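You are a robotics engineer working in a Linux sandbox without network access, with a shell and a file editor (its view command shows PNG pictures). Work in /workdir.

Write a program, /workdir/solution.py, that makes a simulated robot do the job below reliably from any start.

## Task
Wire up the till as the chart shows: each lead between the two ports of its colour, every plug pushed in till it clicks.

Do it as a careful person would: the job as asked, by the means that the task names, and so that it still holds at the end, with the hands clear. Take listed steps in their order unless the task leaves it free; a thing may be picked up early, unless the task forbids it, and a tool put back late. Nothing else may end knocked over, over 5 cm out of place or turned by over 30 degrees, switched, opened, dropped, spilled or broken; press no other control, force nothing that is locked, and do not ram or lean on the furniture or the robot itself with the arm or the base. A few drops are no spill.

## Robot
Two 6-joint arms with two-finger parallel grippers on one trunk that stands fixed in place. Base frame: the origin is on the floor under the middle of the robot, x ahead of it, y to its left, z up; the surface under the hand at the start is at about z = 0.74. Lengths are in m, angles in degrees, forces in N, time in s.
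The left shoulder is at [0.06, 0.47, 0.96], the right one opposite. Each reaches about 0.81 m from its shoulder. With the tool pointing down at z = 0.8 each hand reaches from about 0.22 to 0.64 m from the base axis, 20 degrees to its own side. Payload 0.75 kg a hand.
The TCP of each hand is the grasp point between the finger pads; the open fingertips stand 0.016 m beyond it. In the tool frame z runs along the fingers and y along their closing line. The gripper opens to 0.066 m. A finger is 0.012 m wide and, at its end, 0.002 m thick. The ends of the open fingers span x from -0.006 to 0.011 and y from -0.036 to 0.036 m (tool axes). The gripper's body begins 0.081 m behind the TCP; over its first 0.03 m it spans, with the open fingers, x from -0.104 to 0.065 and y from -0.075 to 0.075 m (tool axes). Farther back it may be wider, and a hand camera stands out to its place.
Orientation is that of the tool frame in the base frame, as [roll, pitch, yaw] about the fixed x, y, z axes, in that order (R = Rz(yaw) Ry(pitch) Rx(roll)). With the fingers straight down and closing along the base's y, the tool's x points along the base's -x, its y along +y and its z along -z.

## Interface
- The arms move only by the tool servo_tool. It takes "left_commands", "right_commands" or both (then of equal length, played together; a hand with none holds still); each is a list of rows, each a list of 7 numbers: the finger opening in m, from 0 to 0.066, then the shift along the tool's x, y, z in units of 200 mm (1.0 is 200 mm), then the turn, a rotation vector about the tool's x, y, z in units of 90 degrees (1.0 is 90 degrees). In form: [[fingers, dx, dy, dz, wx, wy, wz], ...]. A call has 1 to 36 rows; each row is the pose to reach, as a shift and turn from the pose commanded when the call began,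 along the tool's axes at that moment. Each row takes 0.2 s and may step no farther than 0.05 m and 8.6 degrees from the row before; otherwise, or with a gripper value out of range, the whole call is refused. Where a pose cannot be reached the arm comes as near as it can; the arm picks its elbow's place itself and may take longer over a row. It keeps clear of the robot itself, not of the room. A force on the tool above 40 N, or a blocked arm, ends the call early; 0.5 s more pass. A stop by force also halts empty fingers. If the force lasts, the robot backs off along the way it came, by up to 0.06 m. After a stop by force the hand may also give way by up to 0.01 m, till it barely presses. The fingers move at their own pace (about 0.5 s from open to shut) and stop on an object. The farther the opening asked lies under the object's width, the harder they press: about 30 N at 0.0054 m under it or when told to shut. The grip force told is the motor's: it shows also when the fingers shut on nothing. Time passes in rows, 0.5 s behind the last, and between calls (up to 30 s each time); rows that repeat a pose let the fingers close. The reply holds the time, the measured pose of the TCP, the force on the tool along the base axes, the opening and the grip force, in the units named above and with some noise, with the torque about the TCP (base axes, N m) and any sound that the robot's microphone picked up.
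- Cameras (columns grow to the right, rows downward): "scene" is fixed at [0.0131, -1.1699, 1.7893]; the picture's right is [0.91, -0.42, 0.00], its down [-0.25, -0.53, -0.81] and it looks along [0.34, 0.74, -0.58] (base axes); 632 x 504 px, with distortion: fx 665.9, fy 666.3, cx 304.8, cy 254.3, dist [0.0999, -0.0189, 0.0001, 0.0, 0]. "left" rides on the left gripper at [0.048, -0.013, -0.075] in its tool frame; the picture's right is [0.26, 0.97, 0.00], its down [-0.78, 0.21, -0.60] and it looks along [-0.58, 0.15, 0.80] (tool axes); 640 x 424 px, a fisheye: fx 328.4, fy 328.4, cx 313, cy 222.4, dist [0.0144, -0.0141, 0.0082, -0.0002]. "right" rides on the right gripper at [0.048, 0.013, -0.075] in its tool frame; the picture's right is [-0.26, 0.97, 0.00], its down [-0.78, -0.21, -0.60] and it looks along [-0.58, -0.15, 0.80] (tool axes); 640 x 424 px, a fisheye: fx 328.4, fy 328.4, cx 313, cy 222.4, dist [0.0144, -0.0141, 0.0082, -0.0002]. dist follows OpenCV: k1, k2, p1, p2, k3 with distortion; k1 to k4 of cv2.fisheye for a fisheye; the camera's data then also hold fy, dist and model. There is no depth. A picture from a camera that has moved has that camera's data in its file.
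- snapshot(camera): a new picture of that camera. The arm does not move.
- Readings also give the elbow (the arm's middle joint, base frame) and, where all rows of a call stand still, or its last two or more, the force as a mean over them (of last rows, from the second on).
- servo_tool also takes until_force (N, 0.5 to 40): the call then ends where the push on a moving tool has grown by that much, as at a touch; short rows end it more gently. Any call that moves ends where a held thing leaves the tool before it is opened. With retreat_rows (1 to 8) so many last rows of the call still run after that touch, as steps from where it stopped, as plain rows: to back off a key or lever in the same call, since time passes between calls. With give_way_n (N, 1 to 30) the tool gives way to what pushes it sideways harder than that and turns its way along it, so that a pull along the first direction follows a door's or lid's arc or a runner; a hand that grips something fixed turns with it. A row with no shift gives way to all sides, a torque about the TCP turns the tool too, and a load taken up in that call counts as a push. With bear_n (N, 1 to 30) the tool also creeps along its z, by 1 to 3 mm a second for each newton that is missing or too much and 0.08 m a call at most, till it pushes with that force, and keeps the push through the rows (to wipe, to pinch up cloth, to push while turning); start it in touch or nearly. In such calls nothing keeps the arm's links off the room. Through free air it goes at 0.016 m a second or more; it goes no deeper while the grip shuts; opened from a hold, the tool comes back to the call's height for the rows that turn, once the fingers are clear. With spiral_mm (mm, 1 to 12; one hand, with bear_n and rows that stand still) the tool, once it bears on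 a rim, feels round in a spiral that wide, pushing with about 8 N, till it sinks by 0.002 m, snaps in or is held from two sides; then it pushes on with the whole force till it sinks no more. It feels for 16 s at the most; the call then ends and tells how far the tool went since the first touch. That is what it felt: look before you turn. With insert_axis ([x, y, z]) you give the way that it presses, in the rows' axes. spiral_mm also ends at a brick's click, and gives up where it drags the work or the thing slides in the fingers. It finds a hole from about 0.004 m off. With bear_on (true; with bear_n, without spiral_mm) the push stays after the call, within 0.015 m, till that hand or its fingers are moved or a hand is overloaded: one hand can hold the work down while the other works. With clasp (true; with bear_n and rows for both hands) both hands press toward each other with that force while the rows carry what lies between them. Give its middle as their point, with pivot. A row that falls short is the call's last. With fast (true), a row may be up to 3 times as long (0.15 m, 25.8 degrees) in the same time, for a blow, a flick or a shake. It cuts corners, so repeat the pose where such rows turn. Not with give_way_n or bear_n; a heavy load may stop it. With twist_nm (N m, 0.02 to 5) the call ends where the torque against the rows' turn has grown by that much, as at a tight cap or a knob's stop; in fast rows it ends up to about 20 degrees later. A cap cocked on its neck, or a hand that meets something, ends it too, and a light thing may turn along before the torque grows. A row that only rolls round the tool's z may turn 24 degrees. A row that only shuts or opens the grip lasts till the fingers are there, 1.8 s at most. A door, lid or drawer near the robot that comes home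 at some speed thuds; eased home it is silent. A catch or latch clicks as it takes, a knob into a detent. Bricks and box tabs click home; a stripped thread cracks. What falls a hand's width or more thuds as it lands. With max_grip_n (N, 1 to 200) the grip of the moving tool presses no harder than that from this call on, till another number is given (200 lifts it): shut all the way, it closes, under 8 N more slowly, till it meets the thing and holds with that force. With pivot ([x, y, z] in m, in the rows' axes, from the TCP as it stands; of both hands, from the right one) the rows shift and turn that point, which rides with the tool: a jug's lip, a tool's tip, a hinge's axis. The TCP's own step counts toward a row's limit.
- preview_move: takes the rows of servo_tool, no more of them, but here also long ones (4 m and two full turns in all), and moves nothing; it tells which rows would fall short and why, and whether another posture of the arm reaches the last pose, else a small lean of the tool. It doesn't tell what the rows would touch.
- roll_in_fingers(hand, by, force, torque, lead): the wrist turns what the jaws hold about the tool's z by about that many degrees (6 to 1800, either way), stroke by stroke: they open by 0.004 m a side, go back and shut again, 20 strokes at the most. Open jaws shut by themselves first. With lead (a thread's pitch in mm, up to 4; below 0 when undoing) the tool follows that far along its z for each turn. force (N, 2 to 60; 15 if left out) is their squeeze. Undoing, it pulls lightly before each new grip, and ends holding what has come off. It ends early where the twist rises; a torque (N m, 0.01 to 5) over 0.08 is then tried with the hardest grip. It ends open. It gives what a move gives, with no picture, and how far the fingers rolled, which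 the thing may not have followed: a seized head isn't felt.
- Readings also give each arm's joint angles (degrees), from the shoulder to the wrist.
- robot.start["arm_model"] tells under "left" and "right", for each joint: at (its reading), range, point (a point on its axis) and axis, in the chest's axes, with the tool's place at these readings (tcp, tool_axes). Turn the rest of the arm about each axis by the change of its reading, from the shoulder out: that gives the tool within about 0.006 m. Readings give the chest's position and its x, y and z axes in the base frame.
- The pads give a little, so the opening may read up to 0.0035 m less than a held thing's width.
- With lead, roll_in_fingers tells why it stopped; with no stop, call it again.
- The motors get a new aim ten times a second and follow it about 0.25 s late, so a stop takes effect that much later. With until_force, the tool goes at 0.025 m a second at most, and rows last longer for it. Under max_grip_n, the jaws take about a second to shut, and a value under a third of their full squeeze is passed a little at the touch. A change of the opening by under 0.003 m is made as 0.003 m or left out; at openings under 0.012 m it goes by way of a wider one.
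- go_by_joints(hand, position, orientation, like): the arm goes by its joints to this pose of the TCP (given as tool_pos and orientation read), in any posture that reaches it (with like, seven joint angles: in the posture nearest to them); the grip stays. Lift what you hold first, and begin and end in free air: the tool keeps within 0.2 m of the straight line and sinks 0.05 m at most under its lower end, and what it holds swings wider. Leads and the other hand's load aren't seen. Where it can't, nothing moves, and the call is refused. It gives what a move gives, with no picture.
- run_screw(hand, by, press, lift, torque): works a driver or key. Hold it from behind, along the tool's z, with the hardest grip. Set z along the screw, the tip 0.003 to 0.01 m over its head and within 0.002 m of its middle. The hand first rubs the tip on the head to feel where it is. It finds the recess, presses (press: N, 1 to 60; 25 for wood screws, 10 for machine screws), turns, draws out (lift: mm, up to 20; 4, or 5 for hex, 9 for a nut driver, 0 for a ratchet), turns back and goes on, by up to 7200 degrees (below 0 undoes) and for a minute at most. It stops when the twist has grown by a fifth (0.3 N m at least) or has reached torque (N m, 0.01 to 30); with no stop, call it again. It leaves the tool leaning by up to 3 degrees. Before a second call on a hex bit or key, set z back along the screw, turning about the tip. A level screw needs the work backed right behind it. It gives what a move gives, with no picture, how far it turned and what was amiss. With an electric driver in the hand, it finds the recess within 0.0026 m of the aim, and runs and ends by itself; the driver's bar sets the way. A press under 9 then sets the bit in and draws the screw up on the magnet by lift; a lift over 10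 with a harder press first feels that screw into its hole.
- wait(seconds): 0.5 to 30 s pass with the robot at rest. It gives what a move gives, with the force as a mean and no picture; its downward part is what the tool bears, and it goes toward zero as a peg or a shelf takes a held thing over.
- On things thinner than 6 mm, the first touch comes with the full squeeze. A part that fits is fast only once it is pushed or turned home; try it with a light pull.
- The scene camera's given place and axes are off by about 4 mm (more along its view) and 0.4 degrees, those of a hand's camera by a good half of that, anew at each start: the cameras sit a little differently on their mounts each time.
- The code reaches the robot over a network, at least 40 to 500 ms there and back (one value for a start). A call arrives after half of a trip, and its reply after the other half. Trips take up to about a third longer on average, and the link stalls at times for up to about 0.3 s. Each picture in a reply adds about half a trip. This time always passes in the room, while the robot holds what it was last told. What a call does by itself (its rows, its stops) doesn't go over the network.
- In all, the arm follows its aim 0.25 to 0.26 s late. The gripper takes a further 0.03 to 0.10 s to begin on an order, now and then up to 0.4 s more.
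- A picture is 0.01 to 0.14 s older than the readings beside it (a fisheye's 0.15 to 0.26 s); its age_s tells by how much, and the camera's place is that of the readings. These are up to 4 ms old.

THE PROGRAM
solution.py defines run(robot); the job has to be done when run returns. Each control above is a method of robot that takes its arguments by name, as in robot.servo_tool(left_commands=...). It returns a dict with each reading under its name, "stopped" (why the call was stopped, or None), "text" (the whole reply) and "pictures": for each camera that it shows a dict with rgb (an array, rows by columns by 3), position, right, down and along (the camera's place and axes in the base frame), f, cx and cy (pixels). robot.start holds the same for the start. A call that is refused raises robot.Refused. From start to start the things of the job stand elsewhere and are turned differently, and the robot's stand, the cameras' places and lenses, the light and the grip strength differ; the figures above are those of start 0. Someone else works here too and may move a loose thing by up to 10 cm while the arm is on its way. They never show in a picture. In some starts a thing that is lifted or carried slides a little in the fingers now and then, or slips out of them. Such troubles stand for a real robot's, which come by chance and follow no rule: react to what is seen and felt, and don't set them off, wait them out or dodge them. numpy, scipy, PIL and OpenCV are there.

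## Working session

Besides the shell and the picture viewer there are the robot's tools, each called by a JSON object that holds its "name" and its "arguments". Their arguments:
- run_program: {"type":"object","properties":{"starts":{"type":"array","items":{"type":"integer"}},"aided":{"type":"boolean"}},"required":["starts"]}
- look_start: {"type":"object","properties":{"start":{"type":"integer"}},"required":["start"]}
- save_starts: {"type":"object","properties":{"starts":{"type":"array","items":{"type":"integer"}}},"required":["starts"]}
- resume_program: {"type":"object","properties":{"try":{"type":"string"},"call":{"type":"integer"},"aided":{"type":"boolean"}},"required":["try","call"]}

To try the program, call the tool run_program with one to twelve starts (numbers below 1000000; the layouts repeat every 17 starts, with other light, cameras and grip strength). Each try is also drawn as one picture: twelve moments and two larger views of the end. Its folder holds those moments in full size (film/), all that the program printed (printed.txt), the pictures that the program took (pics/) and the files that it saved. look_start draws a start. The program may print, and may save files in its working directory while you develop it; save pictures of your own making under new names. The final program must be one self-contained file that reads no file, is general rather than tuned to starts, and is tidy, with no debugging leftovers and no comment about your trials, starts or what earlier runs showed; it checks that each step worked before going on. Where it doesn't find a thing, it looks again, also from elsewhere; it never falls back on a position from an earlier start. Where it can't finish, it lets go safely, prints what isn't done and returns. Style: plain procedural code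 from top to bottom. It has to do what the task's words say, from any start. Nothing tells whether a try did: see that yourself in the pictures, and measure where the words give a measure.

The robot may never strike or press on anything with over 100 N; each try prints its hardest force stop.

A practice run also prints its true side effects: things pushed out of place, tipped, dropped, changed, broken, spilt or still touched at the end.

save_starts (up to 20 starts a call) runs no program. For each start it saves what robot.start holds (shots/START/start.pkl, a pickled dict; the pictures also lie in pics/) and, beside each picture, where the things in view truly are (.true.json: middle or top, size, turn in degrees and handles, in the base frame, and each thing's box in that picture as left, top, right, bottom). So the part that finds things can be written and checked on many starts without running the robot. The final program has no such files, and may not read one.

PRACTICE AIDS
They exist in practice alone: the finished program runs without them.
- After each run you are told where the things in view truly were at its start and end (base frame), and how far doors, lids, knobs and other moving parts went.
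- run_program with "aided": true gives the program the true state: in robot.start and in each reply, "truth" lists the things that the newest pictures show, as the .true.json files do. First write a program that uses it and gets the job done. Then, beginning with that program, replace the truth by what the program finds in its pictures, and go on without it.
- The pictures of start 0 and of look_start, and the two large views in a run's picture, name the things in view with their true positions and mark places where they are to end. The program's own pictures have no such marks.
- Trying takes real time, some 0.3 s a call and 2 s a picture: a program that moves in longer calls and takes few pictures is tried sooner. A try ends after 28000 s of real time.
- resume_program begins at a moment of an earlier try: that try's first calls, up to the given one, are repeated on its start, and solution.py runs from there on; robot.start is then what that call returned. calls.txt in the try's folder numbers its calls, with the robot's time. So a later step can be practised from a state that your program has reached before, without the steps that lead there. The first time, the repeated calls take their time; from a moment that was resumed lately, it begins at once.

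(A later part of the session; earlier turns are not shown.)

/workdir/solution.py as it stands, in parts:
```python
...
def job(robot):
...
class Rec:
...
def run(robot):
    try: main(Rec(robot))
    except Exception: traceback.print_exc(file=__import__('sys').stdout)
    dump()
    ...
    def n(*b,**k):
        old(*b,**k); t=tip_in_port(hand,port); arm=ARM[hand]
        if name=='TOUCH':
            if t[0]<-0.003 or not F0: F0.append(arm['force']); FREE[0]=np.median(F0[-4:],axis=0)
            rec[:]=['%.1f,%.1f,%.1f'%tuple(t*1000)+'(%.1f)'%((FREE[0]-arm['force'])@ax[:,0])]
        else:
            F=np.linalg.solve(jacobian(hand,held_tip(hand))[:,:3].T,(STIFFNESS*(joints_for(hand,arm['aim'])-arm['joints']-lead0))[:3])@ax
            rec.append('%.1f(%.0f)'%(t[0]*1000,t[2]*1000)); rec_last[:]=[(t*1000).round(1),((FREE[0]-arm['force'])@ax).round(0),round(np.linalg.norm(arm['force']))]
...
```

```bash
cd /workdir && sed -n 1,290p src/f_act.py
```

```text
# ---------------------------------------------------------------- looking for things

def view_from(robot, hand, place):
    take_turn(robot, hand)
    travel(robot, hand, post(hand, *place))
    return look(robot, hand)


def survey(robot):
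    """Looks over the table with both hands' cameras, learns the arms' errors and finds the devices and the plugs."""
    views = []
    for places in (POSTS[:6], POSTS[6:]):
        views += [view_from(robot, hand, place) for hand in HANDS[::-1] for place in places]
        marks = calibrate(views)
        if place_devices(marks, views):
            find_edge(views)
            for view in views:
                take_in(view)
            find_snags(views)
            return
    raise RuntimeError("the eight ports were not all found")


def search(robot, colour):
    """Looks from one post after another, near the colour's cord first, till one of its loose plugs shows."""
    cord = GRID[CORDS == COLOURS.index(colour) + 1]
    middle = np.median(cord, axis=0) if len(cord) else np.zeros(3)
    for hand, place in sorted(itertools.product(HANDS, POSTS), key=lambda p: gap(post(p[0], *p[1]), frame(middle))):
        take_in(view_from(robot, hand, place))
        if LOOSE[colour]:
            return


def forget(plug):
    LOOSE[plug["colour"]] = [p for p in LOOSE[plug["colour"]] if gap(p["pose"], plug["pose"]) > 0.013]


def posts_before(pose):
    """The nearer hand, and the posts from which it can look at this spot on a device's face."""
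    hand = min(HANDS, key=lambda hand: gap(pose, frame(ARM[hand]["shoulder"])))
    x, y = pose[:2, 3] * [1, SIDE[hand]]
    near = [(max(x - back, 0.3), y + aside, 0.88, 0, 35) for back in (0.12, 0.17) for aside in (0, 0.06, -0.06)]
    return hand, [place for place in near if joint_room(readings_for(hand, post(hand, *place))) > 0] + POSTS


def find_again(robot, port):
    """Looks at a device from before it, and then from the posts, till its port shows."""
    hand, places = posts_before(port_pose(port))
    for place in places:
        take_in(view_from(robot, hand, place))
        if not port["lost"]:
            return
    port["lost"] = False
    raise RuntimeError(f"the {port['colour']} port of the {port['device']} was not found again")


def inspect(robot):
    """Looks at every port with the fingers wide open, so that a plug that has come out again is noticed."""
    HEARD.clear()
    for port in PORTS:
        hand, places = posts_before(port_pose(port))
        ARM[hand]["opening"] = 0.066
        take_in(view_from(robot, hand, places[0]))


def sight(robot, hand, plug, swerve):
    """The plug as a new picture shows it, if it has not moved far or turned by more than so many degrees."""
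    view, colour = look(robot, hand), plug["colour"]
    near = [p for p in take_in(view) if p["colour"] == colour and gap(p["pose"], plug["pose"]) < 0.02]
    seen = [p for p in near if p["pose"][:3, 0] @ plug["pose"][:3, 0] >= np.cos(swerve * RAD)]
    if seen:
        return min(seen, key=lambda p: gap(p["pose"], plug["pose"]))
    pose, rim = fit(view, colour, plug_rim, plug["pose"], (0.003, 0.003, 0.003, 3, 3, 3), (10, 7, 4, 3, 2, 1.5))
    filled = plug_look(view, colour, pose)[0]
    if filled > 0.55 and rim + 0.04 * filled > 0.067:
        return dict(plug, pose=pose)
    if not near:
        forget(plug)
    raise RuntimeError(f"the {colour} plug is not where it was")


def sight_in_air(view, colour, guess):
    """The pose of a plug that is held by its cord near this pose."""
    fits = []
    for turn in itertools.product((0, -25, 25), (0, -15, 15, -30, 30), (0, -15, 15, -30, 30)):
        swung = guess @ twist_frame(np.r_[CORD_END, np.array(turn) * RAD]) @ frame(-CORD_END)
        pose, rim = fit(view, colour, plug_rim, swung, (0.003, 0.004, 0.004, 8, 8, 8), (12, 8, 5, 3, 2, 1.5))
        fits.append((rim + 0.03 * plug_look(view, colour, pose)[0] - 0.4 * gap(pose, guess), pose))
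    merit, pose = max(fits, key=lambda f: f[0])
    if merit < 0.065:
        raise RuntimeError(f"the {colour} plug does not show in the air")
    return pose


def squared(held, on_side):
    """A plug's pose in the tool's frame as shut fingers leave it: in the middle, with its sides along the pads."""
    pitch = np.arctan2(held[2, 0], -held[0, 0])
    return frame(held[:3, 3] * [1, 0, 1], tool_turn(0, pitch).T @ rot_x(on_side * np.pi / 2 + (held[0, 0] > 0) * np.pi))


def without(view, colour, doubtful):
    """The view less these points of a colour's outline."""
    return dict(view, edges={colour: [part[~doubtful] for part in view["edges"][colour]]})


def off_finger(view, colour, side):
    """How many pixels each point of a colour's outline lies off that finger's edge, toward the other finger."""
    hand = view["hand"]
    ends = apply(inverse(view["camera"]) @ true_tool(hand, view["joints"]), (FINGER_EDGE + [0, ARM[hand]["width"] / 2, 0]) * [1, side, 1])
    return view["edges"][colour][0] @ unit(np.cross(*ends)) * -side * view["lens"]["f"]


def check_load(view):
    """Measures how the held plug sits in the fingers. False if the picture does not show that clearly."""
    arm = ARM[view["hand"]]
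    load, tool, fits = arm["load"], true_tool(view["hand"], view["joints"]), []
    colour, near = load["colour"], np.sign(arm["mount"][1, 3])
    if arm["width"] < 0.014:
        view = without(view, colour, off_finger(view, colour, near) < MARGIN)
    spread = np.array([0.003, 0.002, 0.003, 0.5, 5, 0.5])[[0, 2, 1, 3, 5, 4] if load["on_side"] else range(6)]
    for pitch, x, z in itertools.product((0, -12, 12, -25, 25, -40, 40), (0, -0.004, 0.004), (0, 0.004, -0.004)):
        slid = frame(PAD + [x, 0, z], rot_y(pitch * RAD)) @ frame(-PAD) @ squared(load["pose"], load["on_side"])
        pose, rim = fit(view, colour, plug_rim, tool @ slid, spread)
        body, boot, _ = plug_look(view, colour, pose)
        fits.append((rim + 0.03 * body + 0.02 * boot, pose))
        if fits[0][0] > 0.095:
            break
    merit, pose = max(fits, key=lambda f: f[0])
    held = inverse(tool) @ pose
    clear = merit > np.interp(held[2, 0], (0.45, 0.65), (0.075, 0.062))  # a steep grip shows the plug from behind, with less rim
    if clear:
        load["pose"] = held
    return clear


def check_port(view, port):
    """Measures where the port is, by the part of its rim that neither the fingers nor the held plug cut off.
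    False if the picture does not show it near its place."""
    colour, fits = port["colour"], []
    camera = inverse(true_tool(view["hand"], view["joints"]) @ ARM[view["hand"]]["load"]["pose"]) @ view["camera"]
    hidden = plug_rim(colour, camera[:3, 3], view["edges"][colour][0] @ camera[:3, :3].T)[0] < 0.0012
    view = without(view, colour, hidden | (np.minimum(off_finger(view, colour, 1), off_finger(view, colour, -1)) < MARGIN))
    for x, y in itertools.product(sorted(range(-3, 5), key=abs), sorted(range(-4, 5), key=abs)):
        guess = port_pose(port) @ frame((0.006 * x, 0.004 * y, 0))
        pose, rim = fit(view, colour, plate_rim, guess, (0.005, 0.005, 0.001, 0.3, 0.3, 1))
        fits.append((pose, rim - 0.5 * max(0, gap(pose, port_pose(port)) - 0.008)))
        if fits[0][1] > 0.06:
            break
    pose, rim = max(fits, key=lambda f: f[1])
    if rim > 0.035:
        sight_line = (pose - view["camera"])[:3, 3]
        note_port(port, shifted(pose, 0.5 * sight_line * (PORT_Z - pose[2, 3]) / min(sight_line[2], -0.04)))
    return rim > 0.035


def near_cords(mask):
    """The middle lines of what is as thick in a picture as a cord at the fingertips."""
    thick = ndimage.distance_transform_edt(mask)
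    return (thick > 5.5) & (thick > ndimage.maximum_filter(thick, 3) - 0.6) & (ndimage.maximum_filter(thick, 25) < 11)


def caught_cord(low, high):
    """Whether another lead's cord has come up with the fingers: it shows beside them before and after lifting, as thick as ever."""
    hand = high["hand"]
    tips = to_pixels(high["lens"], apply(inverse(high["camera"]) @ true_tool(hand, high["joints"]), PAD))
    near = cv2.circle(np.zeros(high["wood"].shape, np.uint8), np.int32(tips).tolist(), 75, 1, -1) > 0
    return any(np.sum(near & near_cords(mask) & ndimage.binary_dilation(near_cords(low["mask"][colour]), iterations=12)) > 3
               for colour, mask in high["mask"].items() if colour != ARM[hand]["load"]["colour"])


def by_body(hand):
    """Whether the fingers' opening fits the held plug's body lying flat, and whether it fits it on edge."""
    arm = ARM[hand]
    return [abs(arm["width"] + 0.001 - 2 * half) < 0.0018 for half in BODY[arm["load"]["colour"]][1:]]


# ---------------------------------------------------------------- handling a plug

def judge_load(view):
    """Notes how the plug sits in the fingers, and whether they hold it firmly and alone. False if it does not show there."""
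    load = ARM[view["hand"]]["load"]
    flat, edgewise = by_body(view["hand"])
    if flat or edgewise:
        load["on_side"], load["pose"] = not flat, squared(load["pose"], not flat)
    shows = check_load(view)
    load["firm"] = shows and (flat or edgewise) and not load["tangled"]
    return shows


def slide_out(robot, hand, plug):
    """Draws a gripped plug back from under a cord that runs through the air. Gives the tool's pose on the table there."""
    pose, points, boxes = true_tool(hand), hand_points(ARM[hand]["width"]), obstacles()
    ahead, aside, _ = apply(inverse(frame(plug["pose"][:3, 3], rot_z(heading(plug["pose"])))), GRID[(CORDS > 0) & (RISES[..., 2] > 0)]).T
    over = ahead[(abs(ahead - 0.006) < 0.026) & (abs(aside) < 0.012)]
    if len(over) < 3 or "only cord" in plug:
        return pose
    goal = shifted(pose, (over.min() - 0.038) * rot_z(heading(plug["pose"]))[:, 0])
    if joint_room(readings_for(hand, goal)) < 0 or hand_room(hand, goal, points, boxes) < 0.003:
        return pose
    go_straight(robot, hand, shifted(pose, (0, 0, 0.004)), shifted(goal, (0, 0, 0.004)), step=0.008)
    return goal


def lift(robot, plug, grip, run_in=0.012):
    """Shuts the fingers on a plug or a cord and lifts it.
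    What has the wrong width, does not show as the plug or may have another lead pinched in with it is left on the table."""
    hand, pose = grip["hand"], grasp_pose(plug, grip)
    arm, by_cord = ARM[hand], grip["along"] == BY_CORD or "only cord" in plug
    widths = CORD_WIDTHS if by_cord else (0.003 if grip["along"] == BY_BOOT else 0.007, 2 * BODY[plug["colour"]][1] + 0.005)
    go_straight(robot, hand, backed(pose, run_in), backed(pose, 0.004), step=0.006)
    set_down(robot, hand, pose)
    set_fingers(robot, hand, 0.0)
    if widths[0] < arm["width"] < widths[1]:
        held = inverse(true_tool(hand)) @ plug["pose"]
        arm["load"] = {"colour": plug["colour"], "on_side": plug["on_side"], "port": grip["port"], "firm": False,
                       "pose": shifted(held, (0, -held[1, 3], 0)) if grip["along"] == BY_CORD else squared(held, plug["on_side"])}
        pose, low = slide_out(robot, hand, plug), look(robot, hand)
        points, boxes = hand_points(arm["width"]), obstacles()
        rises = [shifted(backed(pose, back), (0, 0, 0.055 + back * pose[2, 2])) for back in (0, 0.03, 0.06)]
        go_straight(robot, hand, max(rises, key=lambda rise: min(0.005, *(hand_room(hand, stop, points, boxes)
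                                                                           for stop in between(pose, rise, 0.015, 1)))))
        high = look(robot, hand)
        if arm["width"] < CORD_WIDTHS[0]:
            arm["load"] = None
            raise RuntimeError(f"the {plug['colour']} lead slipped out of the fingers")
        arm["load"]["tangled"] = caught_cord(low, high)
        if (by_cord or judge_load(high)) and not arm["load"]["tangled"] or grip["along"] > BY_BOOT and any(by_body(hand)):
            return
        go_straight(robot, hand, shifted(pose, (0, 0, 0.004)), step=0.012)
    let_go(robot, hand, max(arm["width"] + 0.008, grip_opening(plug, grip)))
    raise RuntimeError(f"the fingers did not shut on the {plug['colour']} lead alone")


def hand_over(robot, giver):
    """Passes a plug that is on edge, and held by its cord, to the other hand, which takes it by its wide sides. Gives that hand."""
    taker, load = other_hand(giver), ARM[giver]["load"]
    colour, (plug, given, taken) = load["colour"], choose_meeting(giver)
    ARM[taker]["opening"], opening = PEEK, 2 * BODY[colour][1] + 0.014
    travel(robot, giver, plug @ inverse(given))
    plug = true_tool(giver) @ given
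    travel(robot, taker, backed(plug @ inverse(taken), 0.07))
    try:
        for back in (0.025, 0.003):
            plug = sight_in_air(look(robot, taker), colour, plug)
            ARM[taker]["opening"] = opening
            go_straight(robot, taker, backed(plug @ inverse(taken), back), step=0.008)
        nudge(robot, taker, plug @ inverse(taken))
        set_fingers(robot, taker, 0.0)
        ARM[taker]["load"] = dict(load, on_side=False, pose=squared(inverse(true_tool(taker)) @ plug, False))
        if not by_body(taker)[0]:
            raise RuntimeError(f"the {taker} fingers did not shut on the {colour} plug's wide sides")
    except RuntimeError:
        let_go(robot, taker, opening)
        raise
    let_go(robot, giver, 0.016)
    take_turn(robot, taker)
    judge_load(look(robot, taker))
    return taker


def pick(robot, plug, grip):
    """Takes the plug off the table. Gives the hand that then has it; that arm's load tells how it is held."""
    hand, colour = grip["hand"], plug["colour"]
    arm = ARM[hand]
    MISSES.append((plug["pose"], grip))
    take_turn(robot, hand)
    arm["opening"] = PEEK
    travel(robot, hand, backed(grasp_pose(plug, grip), 0.07))
    plug = sight(robot, hand, plug, 180)
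    planned = MISSES.pop()[1]
    grip = choose_grip(plug, [hand])
    MISSES.append((plug["pose"], grip or planned))
    if grip is None or grip["cost"] > planned["cost"] + 5:
        raise RuntimeError(f"the {hand} hand cannot take the {colour} plug well")
    arm["opening"] = grip_opening(plug, grip)
    if abs(frame_twist(inverse(true_tool(hand)) @ backed(grasp_pose(plug, grip), 0.07)) / np.repeat([0.015, 0.2], 3)).max() > 1:
        travel(robot, hand, backed(grasp_pose(plug, grip), 0.07))
    go_straight(robot, hand, backed(grasp_pose(plug, grip), 0.022))
    if grip["along"] != BY_CORD:
        plug = sight(robot, hand, plug, 20)
    lift(robot, plug, grip)
    forget(plug)
    if grip["along"] == BY_CORD:
        hand = hand_over(robot, hand)
    MISSES.pop()
    return hand


def let_go(robot, hand, opening):
    """Opens the fingers, draws them back and looks at what they have left."""
```

```bash
cd /workdir && sed -n 291,530p src/f_act.py; cat src/g_main.py
```

```text
    ease_off(robot, hand)
    ARM[hand]["load"] = None
    set_fingers(robot, hand, opening)
    draw_back(robot, hand, 0.065)
    view = look(robot, hand)
    take_in(view)
    return view


def lower_load(robot, hand, rest):
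    go_straight(robot, hand, shifted(rest, (0, 0, 0.005)), step=0.012)
    set_down(robot, hand, shifted(rest, (0, 0, 0.001)))


def lay_down(robot, hand):
    """Lays the held plug on the table, where it is easy to take to its port."""
    arm = ARM[hand]
    take_turn(robot, hand)
    rest = choose_rest(hand)
    travel(robot, hand, shifted(rest, (0, 0, 0.045)))
    try:
        lower_load(robot, hand, rest)
    finally:
        let_go(robot, hand, max(arm["width"], 2 * BODY[arm["load"]["colour"]][1]) + 0.012)


def regrip(robot, rest, grip):
    """Sets the held plug on the table and shifts the fingers on it. They open so little that it cannot spring away."""
    hand = grip["hand"]
    arm = ARM[hand]
    travel(robot, hand, shifted(rest, (0, 0, 0.045)))
    lower_load(robot, hand, rest)
    ease_off(robot, hand)
    colour, pose = arm["load"]["colour"], true_tool(hand) @ arm["load"]["pose"]
    plug = {"colour": colour, "on_side": False, "pose": lying_plug(colour, *pose[:2, 3], heading(pose), False)}
    arm["load"] = None
    set_fingers(robot, hand, grip_opening(plug, grip))
    lift(robot, plug, grip, run_in=0.005)


def fetch(robot, colour):
    """Takes a lead by its cord near the loose end, and draws a plug that is hidden or hard to take into the open."""
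    hands = HANDS
    for _ in range(2):
        stretch, grip, along = choose_stretch(colour, hands)
        hands = hand, = [grip["hand"]]
        take_turn(robot, hand)
        ARM[hand]["opening"] = PEEK
        travel(robot, hand, backed(grasp_pose(stretch, grip), 0.07))
        take_in(look(robot, hand))
    MISSES.append((stretch["pose"], grip))
    seen = [other for other in cord_stretches(colour, apply(stretch["pose"], np.array([0.1, 0, 0])))
            if gap(other["pose"], stretch["pose"]) < 0.012]
    if not seen:
        raise RuntimeError(f"the {colour} cord is not where it was")
    stretch = min(seen, key=lambda other: gap(other["pose"], stretch["pose"]))
    *way, goal = choose_pull(hand, stretch, grasp_pose(stretch, grip), along)
    ARM[hand]["opening"] = grip_opening(stretch, grip)
    lift(robot, stretch, grip)
    LOOSE[colour].clear()
    try:
        go_straight(robot, hand, *way, shifted(goal, (0, 0, 0.008)), step=0.012)
    finally:
        let_go(robot, hand, 0.03)


def bite(hand):
    """How far (m) the fingertips reach below the middle of the held plug."""
    return -apply(inverse(ARM[hand]["load"]["pose"]), finger_points(0, 4))[:, 2].min()


def ports_in_reach(hand):
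    """The ports that the held plug can go into, held as it is."""
    load = ARM[hand]["load"]
    if not load["firm"] or load["on_side"] or bite(hand) < -0.002 or load["pose"][0, 0] > -0.55 or load["pose"][2, 0] < 0.05:
        return []
    return [port for port in ports_for(load) if port_room(hand, port, load["pose"]) > -1]


def held_tip(hand):
    """Where the held plug's tip is in the tool's frame."""
    load = ARM[hand]["load"]
    return apply(load["pose"], np.array([BODY[load["colour"]][0] + TIP[load["colour"]], 0, 0]))


def tip_in_port(hand, port):
    return apply(inverse(port_pose(port)) @ true_tool(hand), held_tip(hand))


def line_up(robot, hand, port, off):
    """Brings the plug up before the port, measuring both anew on the way. False if it has to be taken anew."""
    load = ARM[hand]["load"]
    tight = spare_cord(load["colour"], seated(port) @ frame((-0.07, 0, 0))) < 0
    depths = (-0.043, -0.032, -0.024) if tight else (-0.062, -0.042, -0.026)
    travel(robot, hand, tool_at_port(port, load["pose"], depths[0], off + [0, 0.008]))
    for depth, above in zip(depths[1:], (0.004, 0.002)):
        go_straight(robot, hand, tool_at_port(port, load["pose"], depth, off + [0, above]), step=0.008)
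        view = look(robot, hand)
        load["firm"] = check_load(view)
        if not any(other is port for other in ports_in_reach(hand)):
            return False
        if not check_port(view, port):
            port["lost"] = True
            raise RuntimeError(f"the {port['colour']} port of the {port['device']} is not where it was")
    return True


def creep(robot, hand, port, shift):
    """Moves the aim by a shift along the port's axes.
    The shoulder and the elbow have much play, so they only ever turn the way that leads into the port."""
    arm, axes = ARM[hand], port_pose(port)[:3, :3]
    step, inward = (readings_for(hand, shifted(true_tool(hand), axes @ s)) - arm["joints"] for s in (shift, [0.001, 0, 0]))
    way = np.r_[np.sign(step[0]) if abs(step[0]) > 0.05 * RAD else arm["way"][0], np.sign(inward[1:3]), arm["way"][3:]]
    step[1:3] *= step[1:3] * way[1:3] > 0
    step += 0.6 * (way != arm["way"]) * way * (LAG[1] - LAG[0])
    arm["way"] = way
    step_aim(robot, hand, step)


def touch(robot, hand, port, off):
    """Creeps along the port's axis by sight till the tip meets something."""
    arm = ARM[hand]
    free = [arm["force"]]
    while len(free) < 15 and (tip := tip_in_port(hand, port))[0] < -0.004:
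        creep(robot, hand, port, [np.clip(-0.4 * tip[0], 0.002, 0.005), *0.6 * (off - tip[1:])])
        free.append(arm["force"])
    for _ in range(14):
        tip = tip_in_port(hand, port)
        if (np.median(free[-4:], axis=0) - arm["force"]) @ port_pose(port)[:3, 0] > 1.2 or tip[0] > 0.005:
            return
        creep(robot, hand, port, [0.001, *0.4 * (off - tip[1:])])


def clicked():
    """Whether a plug has been heard to snap home, and not to pop out again."""
    sounds = " ".join(HEARD)
    return sounds.rfind("snap") > sounds.rfind("pop")


def press(robot, hand, port, wiggle, rises, spare=0.0, way=0.022):
    """Works the plug in with a wiggle, which takes much less force than a plain push, and for this way (m) at the most.
    Round by round the push grows by these rises (N), or else by what is spare while the plug makes little headway.
    True if the plug has entered but is not home yet."""
    arm, inward = ARM[hand], port_pose(port)[:3, 0]
    first = depth = tip_in_port(hand, port)[0]
    moved = sag = 0.0
    for count, rise in enumerate(rises):
        extra = min(1.2, spare) if moved < 0.0005 and not rise else 0.0
        spare -= extra
        sag, sagged = max(0, -0.0015 - tip_in_port(hand, port)[2]), sag
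        shift = inward * moved + [0, 0, 2.3 * sag - 2 * sagged]
        step = readings_for(hand, shifted(true_tool(hand), shift)) - arm["joints"]
        step += (rise + extra) * inward @ jacobian(hand, held_tip(hand)) / STIFFNESS
        aim = pose_for(hand, joints_for(hand, arm["aim"]) + step)
        send(robot, hand, [aim @ frame(turn=rot_z(angle)) for angle in wiggle] + [aim] * 2)
        moved = max(0, tip_in_port(hand, port)[0] - depth)
        depth += moved
        entered = depth > 0.005 or depth - first > 0.003
        if clicked() or depth - first > way or count >= 4 and not entered:
            break
    return entered and not clicked()


def press_home(robot, hand, port):
    """Presses till the click. The printer is light, so for a hard push the other hand holds it down, if there is room for that."""
    helper, light = other_hand(hand), port["device"] == "printer"
    hold = choose_hold(helper) if light else None
    if hold is None:
        spare = DEVICES[port["device"]]["push"] - 5
        if press(robot, hand, port, WIGGLE, (3, 2) + (0,) * 22, spare, TIP[port["colour"]] + 0.007) and light:
            press(robot, hand, port, WIDE_WIGGLE, (0,) * 10, way=0.018)
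    elif press(robot, hand, port, WIGGLE, (3, 2, 0, 0, 0), way=TIP[port["colour"]]):
        ARM[helper]["opening"] = 0.004
        travel(robot, helper, shifted(hold, (0, 0, 0.04)))
        try:
            go_straight(robot, helper, shifted(hold, (0, 0, -0.004)), step=0.008)
            step_aim(robot, helper, np.array([0, 0, -14]) @ jacobian(helper, PAD) / STIFFNESS)
            press(robot, hand, port, FINE_WIGGLE, (4, 4, 2, 2, 0, 2, 0, 0), way=0.012)
            ease_off(robot, hand)
        finally:
            ease_off(robot, helper)
            go_straight(robot, helper, shifted(hold, (0, 0, 0.04)))
            take_turn(robot, hand)


def pull_out(robot, hand, port):
    """Backs the held plug away from the port. False if it sticks, so that the device has come along."""
    here, outward = true_tool(hand), -port_pose(port)[:3, 0]
    angles = np.tile(WIGGLE, 2 if tip_in_port(hand, port)[0] > 0.005 else 0)
    wiggles = [shifted(here, outward * 0.0003 * k) @ frame(turn=rot_z(angle)) for k, angle in enumerate(angles)]
    go_straight(robot, hand, *wiggles, shifted(here, outward * 0.04), step=0.005)
    return not wiggles or check_port(look(robot, hand), port) and tip_in_port(hand, port)[0] < -0.008


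def plug_in(robot, hand, port):
    """Puts the held plug into the port, or backs away with it if that fails. One that sticks half way is pushed on."""
    off = np.array(AIM_OFFSETS[port["tries"] % len(AIM_OFFSETS)])
    if not line_up(robot, hand, port, off):
        return
    port["tries"] += 1
    HEARD.clear()
    for _ in range(3):
        try:
            touch(robot, hand, port, off)
            if not clicked():
                press_home(robot, hand, port)
        except RuntimeError as trouble:
            print(f"The push was cut short: {trouble}.")
        ease_off(robot, hand)
        if clicked():
            port["wired"] = True
            let_go(robot, hand, ARM[hand]["width"] + 0.011)
            return
        if pull_out(robot, hand, port):
            return


def deliver(robot, hand):
    """Takes the held plug to a port, with a better grip first if it needs one."""
    for count in range(5):
        if not ARM[hand]["load"]:
            return
        ports = ports_in_reach(hand)
        if (not ports or count == 0 and bite(hand) < 0.0015) and by_body(hand)[0] and (way := choose_regrip(hand)):
            regrip(robot, *way)
            if not ARM[hand]["load"]["firm"]:
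                return
        elif ports:
            plug_in(robot, hand, ports[0])
        else:
            return


# ---------------------------------------------------------------- the job

def urgency(plug):
    """A plug that lies close to a device, to the deck or to the table's edge is best taken before other leads get in the way."""
    place, near = plug["pose"][:3, 3], max(DECK[0] + 0.076, TABLE["edge"] + 0.035)
    return np.clip(150 * (0.09 - clearance(place[None], device_boxes())), 0, 6) + np.clip(300 * (near - place[0]), 0, 14)


def next_plug(robot, rounds):
    """The plug to take next, and the grip for it: easy ones first, and a lead that is begun before the others."""
    open_colours = [colour for colour in COLOURS if empty_ports(colour)]
    ranks = {colour: 2.5 * len(empty_ports(colour)) + 0.5 * ORDER.index(colour) + 2 * max(0, rounds[colour] - 4)
             for colour in open_colours}
    first = min(ranks, key=ranks.get)
    if not LOOSE[first]:
        rounds[first] += 1
        search(robot, first)
    plugs = [plug for colour in open_colours for plug in LOOSE[colour] if sum(gap(plug["pose"], pose) < 0.02 for pose, _ in MISSES) < 4]
    choices = [(ranks[plug["colour"]] + grip["cost"] - urgency(plug), plug, grip) for plug in plugs
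               for grip in [choose_grip(plug)] if grip and grip["cost"] < 9 + rounds[plug["colour"]]]
    if not LOOSE[first] or not choices:
        rounds[first] += 1
        fetch(robot, first)
        raise RuntimeError(f"the {first} lead had to be moved first")
    return min(choices, key=lambda choice: choice[0])[1:]


def empty_hands(robot):
    """After a mishap: a plug that is still held is laid down, and both hands come up clear of things."""
    for hand, arm in ARM.items():
        if arm["load"] and arm["width"] < CORD_WIDTHS[0]:
            arm["load"] = None
        if true_tool(hand)[2, 3] < 0.8:
            ease_off(robot, hand)
            if not arm["load"] and arm["opening"] == 0:
                set_fingers(robot, hand, arm["width"] + 0.012)
            if arm["load"]:
                go_straight(robot, hand, shifted(true_tool(hand), -0.03 * (true_tool(hand) @ arm["load"]["pose"])[:3, 0]))
            draw_back(robot, hand, 0.045)
        if arm["load"]:
            lay_down(robot, hand)
        arm["opening"] = max(arm["opening"], 0.03)


def wire_up(robot):
    rounds = dict.fromkeys(COLOURS, 0)
    for _ in range(40):
        try:
            empty_hands(robot)
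            if all(port["wired"] for port in PORTS) or "pop" in " ".join(HEARD):
                inspect(robot)
            if all(port["wired"] for port in PORTS) or any(port["tries"] > 10 for port in PORTS):
                return
            for port in PORTS:
                if port["lost"]:
                    find_again(robot, port)
            plug, grip = next_plug(robot, rounds)
            rounds[plug["colour"]] += 1
            deliver(robot, pick(robot, plug, grip))
        except (RuntimeError, robot.Refused) as trouble:
            print(f"Trying again: {trouble}.")


def job(robot):
    for hand in HANDS:
        set_up_arm(robot.start, hand)
    try:
        survey(robot)
        wire_up(robot)
    except (RuntimeError, robot.Refused) as trouble:
        print(f"Giving up: {trouble}.")
    try:
        empty_hands(robot)
        for hand in HANDS:
            take_turn(robot, hand)
    except (RuntimeError, robot.Refused) as trouble:
        print(f"The hands could not be cleared: {trouble}.")
    for port in PORTS:
        if not port["wired"]:
            print(f"Not done: the {port['colour']} port of the {port['device']} has no plug.")
```

```bash
cd /workdir && sed -n 50,125p src/b_vision.py; cat dev/rec.py dev/trace.py dev/q.py; cat dev/s.sh; ls runs | tail -20
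```

```text
    return points[keep], out[keep]


def make_view(hand, picture):
    arm = ARM[hand]
    lens = {key: picture[key] for key in ("f", "fy", "cx", "cy", "dist")}
    image = np.float32(picture["rgb"] * arm["gain"])
    hue, sat, value = cv2.split(cv2.cvtColor(cv2.GaussianBlur(image, (0, 0), 0.7) / 255, cv2.COLOR_RGB2HSV))
    fading = np.where(value > 0.93, 0.85, 1)  # near white, colours turn pale and wood turns yellowish
    view = {"hand": hand, "lens": lens, "mask": {}, "edges": {}, "hue": hue, "sat": sat, "value": value,
            "wood": (hue > 20) & (hue < np.where((fading < 1) & (sat < 0.44), 60, 46)) & (sat > 0.28 * fading) & (value > 0.12),
            "joints": joints_for(hand, camera_pose(picture) @ inverse(arm["mount"]))}
    for colour, (first, last, least) in HUE.items():
        strength = sat * value * (((hue - first) % 360 < last - first) & (sat > least * fading))
        mask = strength > np.maximum(0.07, 0.4 * cv2.dilate(strength, np.ones((11, 11))))
        points, out = outline(image, mask, colour)
        rays = to_rays(lens, points)
        view["mask"][colour] = mask
        view["edges"][colour] = rays, unit(to_rays(lens, points + out) - rays)
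    coloured = np.any(list(view["mask"].values()), axis=0)
    view["covered"] = {colour: ndimage.binary_dilation(coloured & ~mask, iterations=2) & ~mask for colour, mask in view["mask"].items()}
    view["camera"] = true_camera(hand, view["joints"])
    return view


# ---------------------------------------------------------------- fitting plugs and ports to outlines

def box_distance(points, half, rounding):
    over = abs(points) - np.array(half) + rounding
    return np.linalg.norm(np.maximum(over, 0), axis=-1) + np.minimum(over.max(axis=-1), 0) - rounding


def plug_distance(colour, points):
    behind = -points[..., 0] - BODY[colour][0]
    cone = np.hypot(points[..., 1], points[..., 2]) - BOOT[1] + (BOOT[1] - BOOT[2]) * behind / BOOT[0]
    boot = np.maximum(cone, np.maximum(behind - BOOT[0], -behind - 0.002))
    return np.minimum(box_distance(points, BODY[colour], ROUNDING), boot)


def slope(distance, points):
    return unit(np.stack([distance(points + d) - distance(points - d) for d in np.eye(points.shape[1]) * 2e-4], axis=1))


def plug_rim(colour, eye, rays):
    """For each ray: by how much it misses the plug, where it comes nearest, and the outward direction there."""
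    depth, span = -rays @ eye, 0.03
    for count in (21, 7, 7):
        trials = depth[:, None] + np.linspace(-span, span, count)
        miss = plug_distance(colour, eye + trials[..., None] * rays[:, None])
        depth, span = trials[np.arange(len(rays)), miss.argmin(axis=1)], 2 * span / (count - 1)
    points = eye + depth[:, None] * rays
    out = slope(lambda p: plug_distance(colour, p), points)
    out = unit(out - rays * np.sum(out * rays, axis=1, keepdims=True))
    on_plug = points[:, 0] > 0.002 - BODY[colour][0] - BOOT[0]
    return np.where(on_plug, miss.min(axis=1) + 0.0008 * depth, 1.0), points, out


def plate_distance(colour, points):
    return np.maximum(box_distance(points, PLATE[:2], PLATE[2]), -box_distance(points, HOLE[colour][:2], HOLE[colour][2]))


def plate_rim(colour, eye, rays):
    depth = -eye[0] / np.maximum(rays[:, 0], 1e-3)
    points = eye + depth[:, None] * rays
    flat = np.c_[np.zeros(len(rays)), slope(lambda p: plate_distance(colour, p), points[:, 1:])]
    out = unit(np.cross(np.cross([1, 0, 0], flat), rays))
    lean = np.sum(out * flat, axis=1)
    return plate_distance(colour, points[:, 1:]) * abs(lean) - 0.0009 * depth, points, out * np.sign(lean)[:, None]


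def fit(view, colour, rim, guess, spread, gates=(6, 4, 3, 2, 1.5, 1.5), start=None):
    """Moves a pose till its shape lies on the colour's outline. The spread tells how far (m) and by how
    many degrees it may be off the guess, along its own axes. Gives the pose and the length of rim matched (m)."""
    rays, outs = view["edges"][colour]
    pose = guess if start is None else start
    toward = apply(inverse(view["camera"]), pose[:3, 3])
# ---- development only
import pickle, time, copy, traceback
np.set_printoptions(precision=4,suppress=True,linewidth=200)
LOG=[]
class Rec:
    def __init__(s,robot):
        s.r=robot; s.start=robot.start; s.Refused=robot.Refused; s.n=0
        LOG.append(s.keep('start',{},robot.start))
    def keep(s,name,kw,r):
        d=dict(r); d['pictures']={c:dict(p) for c,p in r.get('pictures',{}).items()}; d['call']=name; d['kw']=kw; d['arm']=copy.deepcopy(ARM); return d
    def __getattr__(s,name):
        def f(**kw):
            r=getattr(s.r,name)(**kw); s.n+=1; LOG.append(s.keep(name,kw,r)); return r
        return f
def dump(): pickle.dump(LOG,open('log.pkl','wb'))
def extra(r): return [l for l in r['text'].split('\n') if l.split(':')[0] not in r or 'reach' in l or 'heard' in l or 'went' in l or 'stopped' in l]
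def show(tag,r,h,ref=None):
    T=true_tool(h); a=ARM[h]
    e='' if ref is None else (frame_twist(inverse(ref)@T)*[1e3,1e3,1e3,1/RAD,1/RAD,1/RAD]).round(1)
    print(f'[{len(LOG)-1}]',tag,h,'t',r['time_s'],(T[:3,3]*1000).round(1),e,'dq',((a['joints']-joints_for(h,a['aim']))/RAD).round(2),'F',r.get(h+'_mean force',r[h+'_ft_force']),'w',r[h+'_gripper_width'],r[h+'_gripper_force'],r['stopped'],extra(r))
def pp(T): return f"{(T[:3,3]*1000).round(1)} {Rotation.from_matrix(T[:3,:3]).as_euler('xyz',degrees=True).round(1)}"
def run(robot):
    try: main(Rec(robot))
    except Exception: traceback.print_exc(file=__import__('sys').stdout)
    dump()
# ---- development only: tracing
def state(): return copy.deepcopy(dict(ARM=ARM,FACES=FACES,PORTS=PORTS,LOOSE=LOOSE,MISSES=MISSES,SNAGS=SNAGS,RESTS=RESTS,ENDS=ENDS,TABLE=TABLE))
_keep=Rec.keep
def _keep2(s,name,kw,r):
    d=_keep(s,name,kw,r); d.pop('arm'); d['state']=state()
    for p in d['pictures'].values():
        if 'rgb' in p: p['png']=cv2.imencode('.png',np.ascontiguousarray(p.pop('rgb')))[1]
    if name=='snapshot': d['cords']=np.uint8(CORDS); d['rises']=np.uint8(RISES[...,2]*1000)
    if r.get('stopped') or 'reach' in r.get('text','') or r.get('heard'): print(f'   [{len(LOG)}] !! stopped={r.get("stopped")} heard={r.get("heard")}',[l for l in r['text'].split('\n') if 'reach' in l or 'measured one' in l][:2])
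    return d
Rec.keep=_keep2
def gs(g): return None if g is None else f"{g['hand']} t{g['tilt']} l{g['lean']} {'REV ' if g['reverse'] else ''}a{g['along']*1000:.0f} s{g['spare']*1000:.0f} -> {g['port'] and g['port']['device']} {g['cost']:.1f}"
def ps(p): return f"{p['colour']}{' SIDE' if p['on_side'] else ''} {pp(p['pose'])}"
def hs(hand):
    l=ARM[hand]['load']
    return None if not l else f"{(l['pose'][:3,3]*1000).round(1)} tilt {np.degrees(np.arctan2(l['pose'][2,0],-l['pose'][0,0])):.1f} side {l['on_side']} firm {l['firm']} w {ARM[hand]['width']}"
def now(): return [d['time_s'] for d in LOG if 'time_s' in d][-1]
def truth(key):
    for d in LOG[::-1]:
        if d['pictures']: return [(t['centre'],t.get('yaw'),t.get('tilt')) for t in d.get('truth',[]) if key in t['name']]
def trace(name,before=None,after=None):
    f=globals()[name]
    def g(*a,**k):
        if before: print(f'[{len(LOG)-1}] t={now()} {name}',before(*a,**k))
        r=f(*a,**k)
        if after: print(f'[{len(LOG)-1}]    {name} ->',after(r,*a,**k))
        return r
    globals()[name]=g
def errs(): return ' | '.join(f"{h} {(e[:6]/RAD).round(1)} {(e[6:9]*1000).round(1)} {(e[9:12]/RAD).round(2)} {(e[12:15]*1000).round(1)} {(e[15:]/RAD).round(2)}" for h in HANDS for e in [ARM[h]['errors']])
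trace('survey',None,lambda r,*a: errs()+'\n'+'\n'.join(f'      {n} {pp(f)}' for n,f in FACES.items())+'\n'+'\n'.join('      '+ps(p) for v in LOOSE.values() for p in v))
trace('search',lambda r,c:c)
trace('pick',lambda r,p,g:ps(p)+' '+gs(g),lambda x,r,p,g:x+' '+hs(x))
trace('find_again',lambda r,p:p['device']+pp(port_pose(p)),lambda x,r,p:pp(port_pose(p)))
trace('sight',None,lambda x,r,h,p,s:f"{ps(x)} rim {x['rim']:.3f} {truth(p['colour']+' plug') or ''}")
trace('grasp_pose') if 0 else None
trace('check_load',None,lambda x,v:f"{x} {hs(v['hand'])}")
trace('check_port',None,lambda x,v,p:f"{x} {pp(port_pose(p))} tip {(tip_in_port(v['hand'],p)*1000).round(1) if ARM[v['hand']]['load'] else ''}")
trace('lay_down',lambda r,h:hs(h),lambda x,r,h:[ps(p) for v in LOOSE.values() for p in v])
trace('plug_in',lambda r,h,p:f"{h} {p['device']} {p['colour']} room {port_room(h,p,ARM[h]['load']['pose']):.0f}",lambda x,r,h,p:p['wired'])
_touch=touch; _press=press; _creep=creep; FREE=[0]
def tr(key,near):
    T=[t for d in LOG[::-1] if d['pictures'] for t in d.get('truth',[]) if key in t['name']][:2 if 'plug' in key else 1]
    if not T: return None
    t=min(T,key=lambda t:np.linalg.norm(t['centre']-near)); return t['centre'],t['yaw']+90,t['tilt'],t['foot_top_z']
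def rel(port):
    p=tr(port['colour']+' plug',port_pose(port)[:3,3]); d=tr(port['device'],port_pose(port)[:3,3])
    if not p or not d: return '?'
    R=rot_z(d[1]*RAD); half={'printer':0.09,'scale':0.1,'till':0.1,'cash drawer':0.142}[port['device']]; v=(np.array(p[0])-d[0])@R
    return f"TRUE depth {1000*(v[0]+half+0.015+0.005+TIP[port['colour']]/2):.1f} y {1000*(v[1]-port['offset']):.1f} z {p[0][2]} plug yaw {p[1]} tilt {p[2]} dev {d[0][:2]} {d[1]}"
def spy(f,name,robot,hand,port,*a,**kk):
    global send
    rec=[]; ax=port_pose(port)[:3,:3]; old=send; F0=[]; lead0=joints_for(hand,ARM[hand]['aim'])-ARM[hand]['joints']
    def n(*b,**k):
        old(*b,**k); t=tip_in_port(hand,port); arm=ARM[hand]
        if name=='TOUCH':
            if t[0]<-0.003 or not F0: F0.append(arm['force']); FREE[0]=np.median(F0[-4:],axis=0)
            rec[:]=['%.1f,%.1f,%.1f'%tuple(t*1000)+'(%.1f)'%((FREE[0]-arm['force'])@ax[:,0])]
        else:
            F=np.linalg.solve(jacobian(hand,held_tip(hand))[:,:3].T,(STIFFNESS*(joints_for(hand,arm['aim'])-arm['joints']-lead0))[:3])@ax
            rec.append('%.1f(%.0f)'%(t[0]*1000,t[2]*1000)); rec_last[:]=[(t*1000).round(1),((FREE[0]-arm['force'])@ax).round(0),round(np.linalg.norm(arm['force']))]
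    rec_last=[]; send=n; r=None
    try: r=f(robot,hand,port,*a,**kk)
    finally: send=old; print(f'[{len(LOG)-1}]    {name}',port['device'],port['colour'],hand,' '.join(rec).replace('-0,','0,'),*rec_last,'=>',clicked())
    return r
_note=note_port
def note_port(port,pose):
    if gap(port_pose(port),pose)>0.006: print(f'[{len(LOG)-1}]    MOVED',port['device'],port['colour'],pp(port_pose(port)),'->',pp(pose))
    _note(port,pose)
def touch(robot,hand,port,off): return spy(_touch,'TOUCH',robot,hand,port,off)
def press(robot,hand,port,*a,**k):
    r=spy(_press,'PRESS',robot,hand,port,*a,**k)
    if 'truth' in LOG[0]:
        listen(robot.snapshot(camera=hand)); print('         ',rel(port))
    return r
def restore(path,call):
    L=pickle.load(open(path+'/log.pkl','rb')); S=L[call+1]['state']
    ARM.update(S['ARM']); FACES.update(S['FACES']); LOOSE.update(S['LOOSE']); SNAGS.update(S.get('SNAGS',{})); RESTS[:]=S.get('RESTS',[]); ENDS.update(S.get("ENDS",{})); TABLE.update(S.get("TABLE",{"edge":0.242})); MISSES[:]=S['MISSES']; PORTS[:]=S['PORTS']; [p.setdefault('lost',False) for p in PORTS]
    CORDS[:]=[d['cords'] for d in L[:call+2] if 'cords' in d][-1]; RISES[...,2]=([0]+[d['rises']/1000 for d in L[:call+2] if 'rises' in d])[-1]
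_send=send
def send(*a,**k):
    if len(LOG)>CAP: raise SystemError('budget')
    return _send(*a,**k)
CAP=900
trace('fetch',lambda r,c:c,lambda x,r,c:[ps(p) for p in LOOSE[c]])
trace('inspect',None,lambda x,r:[p['wired'] for p in PORTS])
def main(robot): job(robot)
_cc=caught_cord
def caught_cord(*a):
    x=_cc(*a)
    if x: print('    caught_cord')
    return x
trace('find_snags',None,lambda x,*a:{c:s for c,s in SNAGS.items() if s})
trace('choose_stretch',None,lambda x,c,h:f'{ps(x[0])} {gs(x[1])} along {x[2]:.3f}')
trace('choose_rest',None,lambda x,h:pp(RESTS[-1][1]))
trace('choose_meeting',None,lambda x,h:pp(x[0]))
trace('sight_in_air',None,lambda x,v,c,g:f"{v['hand']} {pp(x)} {(frame_twist(inverse(g)@x)*[1e3,1e3,1e3,1/RAD,1/RAD,1/RAD]).round(1)} {truth(c+' plug') or ''}")
trace('choose_pull',None,lambda x,h,s,p,a:f'{[(w[:3,3]*1000).round() for w in x]} from {pp(p)}')
import contextlib
def main(robot):
    with open('trace.txt','w') as f, contextlib.redirect_stdout(f):
        try: job(robot)
        except Exception: traceback.print_exc(file=f)
    t=open('trace.txt').read()
    print([int(p['wired']) for p in PORTS],'retries',t.count('Trying again'),'presses',t.count('PRESS'),'Traceback' in t)
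trace('regrip',lambda r,rest,g:hs(g['hand'])+' at '+pp(rest@ARM[g['hand']]['load']['pose'])+' '+gs(dict(g,cost=0)),lambda x,r,rest,g:hs(g['hand']))
_so=slide_out
def slide_out(robot,hand,plug):
    a=true_tool(hand); x=_so(robot,hand,plug)
    if gap(a,x)>0.001: print(f'[{len(LOG)-1}]    SLID OUT {gap(a,x):.3f}')
    return x
trace('choose_hold',None,lambda x,h:x is not None and pp(x))
trace('find_edge',None,lambda x,v:TABLE)
#!/bin/bash
# short story of a run
cd /workdir; d=$(ls -d runs/${1}* | tail -1); echo $d; grep -E "t=[0-9.]+ (pick|fetch|search|find_again|plug_in|regrip)|Trying|!! stopped=stopped|reach|MOVED|PRESS|pop|Not done|Giving|lay_down ->|regrip ->|snags" $(ls $d/trace.txt $d/printed.txt 2>/dev/null | tail -1) | sed -E 's/ +/ /g; s/t=[0-9.]+ //; s/Trying again: /  X /; s/\[ /[/g' | awk -v a=${2:-0} -v b=${3:-9999} '{ if (match($0,/\[[0-9]+\]/)) n=substr($0,RSTART+1,RLENGTH-2)+0; if (n>=a && n<=b) print }' | cut -c1-${4:-150}
082_start40
082_start41
082_start42
082_start43
082_start45
082_start46
083_start51
083_start53
083_start55
083_start56
083_start61
083_start67
084_start5
085_start5
086_start52
086_start54
086_start64
086_start65
086_start66
086_start70
```

```bash
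cd /workdir && cat > dev/final.sh <<'EOF'
#!/bin/bash
cd /workdir; cat src/[a-h]_*.py | sed 's/^def job(robot):/def run(robot):/' > solution.py; python -m py_compile solution.py && wc -l solution.py
EOF
chmod +x dev/final.sh; dev/final.sh; python - <<'EOF'
import ast,re
s=open('/workdir/solution.py').read(); t=ast.parse(s)
names=[n.name for n in t.body if isinstance(n,ast.FunctionDef)]+[x.id for n in t.body if isinstance(n,ast.Assign) for x in n.targets]+[a.asname or a.name for n in t.body if isinstance(n,(ast.Import,ast.ImportFrom)) for a in n.names]
print('unused',[n for n in names if len(re.findall(r'\b'+n+r'\b',s))<2])
print('dups',[n for n in set(names) if names.count(n)>1])
print([w for w in ('truth','pickle','open(','trace','LOG') if w in s])
print('spacing',[m.start() for m in re.finditer(r'[^\n]\n{1,2}# -----',s)], len(re.findall(r'\n\n\n\n',s)), repr(s[-30:]))
EOF
```

```text
1969 solution.py
unused ['run']
dups []
[]
spacing [] 0 'ort[\'device\']} has no plug.")\n'
```

{"name": "run_program", "arguments": {"starts": [312]}}

```text
start 312: the program ran to its end; ended at 880 s after 397 calls; force stops 0; side effects: none; picture: runs/087_start312/film.png
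truly, at the start (base frame, m): yellow lead middle [0.475, 0.273, 0.743]; yellow plug middle [0.433, 0.132, 0.746], turned 173.0 degrees; yellow plug middle [0.48, 0.126, 0.746], turned 173.0 degrees; red lead middle [0.274, 0.239, 0.743]; red plug middle [0.303, 0.097, 0.746], turned -159.0 degrees; red plug middle [0.348, 0.114, 0.746], turned -159.0 degrees; blue lead middle [0.386, -0.149, 0.744]; blue plug middle [0.449, -0.019, 0.746], turned -35.0 degrees; blue plug middle [0.489, -0.047, 0.746], turned -35.0 degrees; green lead middle [0.427, -0.162, 0.744]; green plug middle [0.33, -0.055, 0.747], turned 34.0 degrees; green plug middle [0.366, -0.03, 0.747], turned 33.0 degrees; till computer middle [0.645, -0.144, 0.868], turned -91.0 degrees; receipt printer middle [0.619, 0.083, 0.807], turned -93.0 degrees
truly, at the end (base frame, m): yellow lead middle [0.398, 0.21, 0.759]; yellow plug middle [0.518, 0.138, 0.785], turned -94.0 degrees; yellow plug middle [0.551, 0.236, 0.785], turned -79.0 degrees; red lead middle [0.392, -0.03, 0.761]; red plug middle [0.529, -0.142, 0.785], turned -90.0 degrees; red plug middle [0.513, 0.088, 0.785], turned -92.0 degrees; blue lead middle [0.437, -0.102, 0.766]; blue plug middle [0.512, 0.037, 0.785], turned -90.0 degrees; blue plug middle [0.53, -0.073, 0.785], turned -89.0 degrees; green lead middle [0.468, -0.288, 0.76]; green plug middle [0.528, -0.211, 0.785], turned -95.0 degrees; green plug middle [0.523, -0.348, 0.785], turned -95.0 degrees; counter scale middle [0.635, -0.412, 0.788], turned -94.0 degrees
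Trying again: the green plug is not where it was.
```

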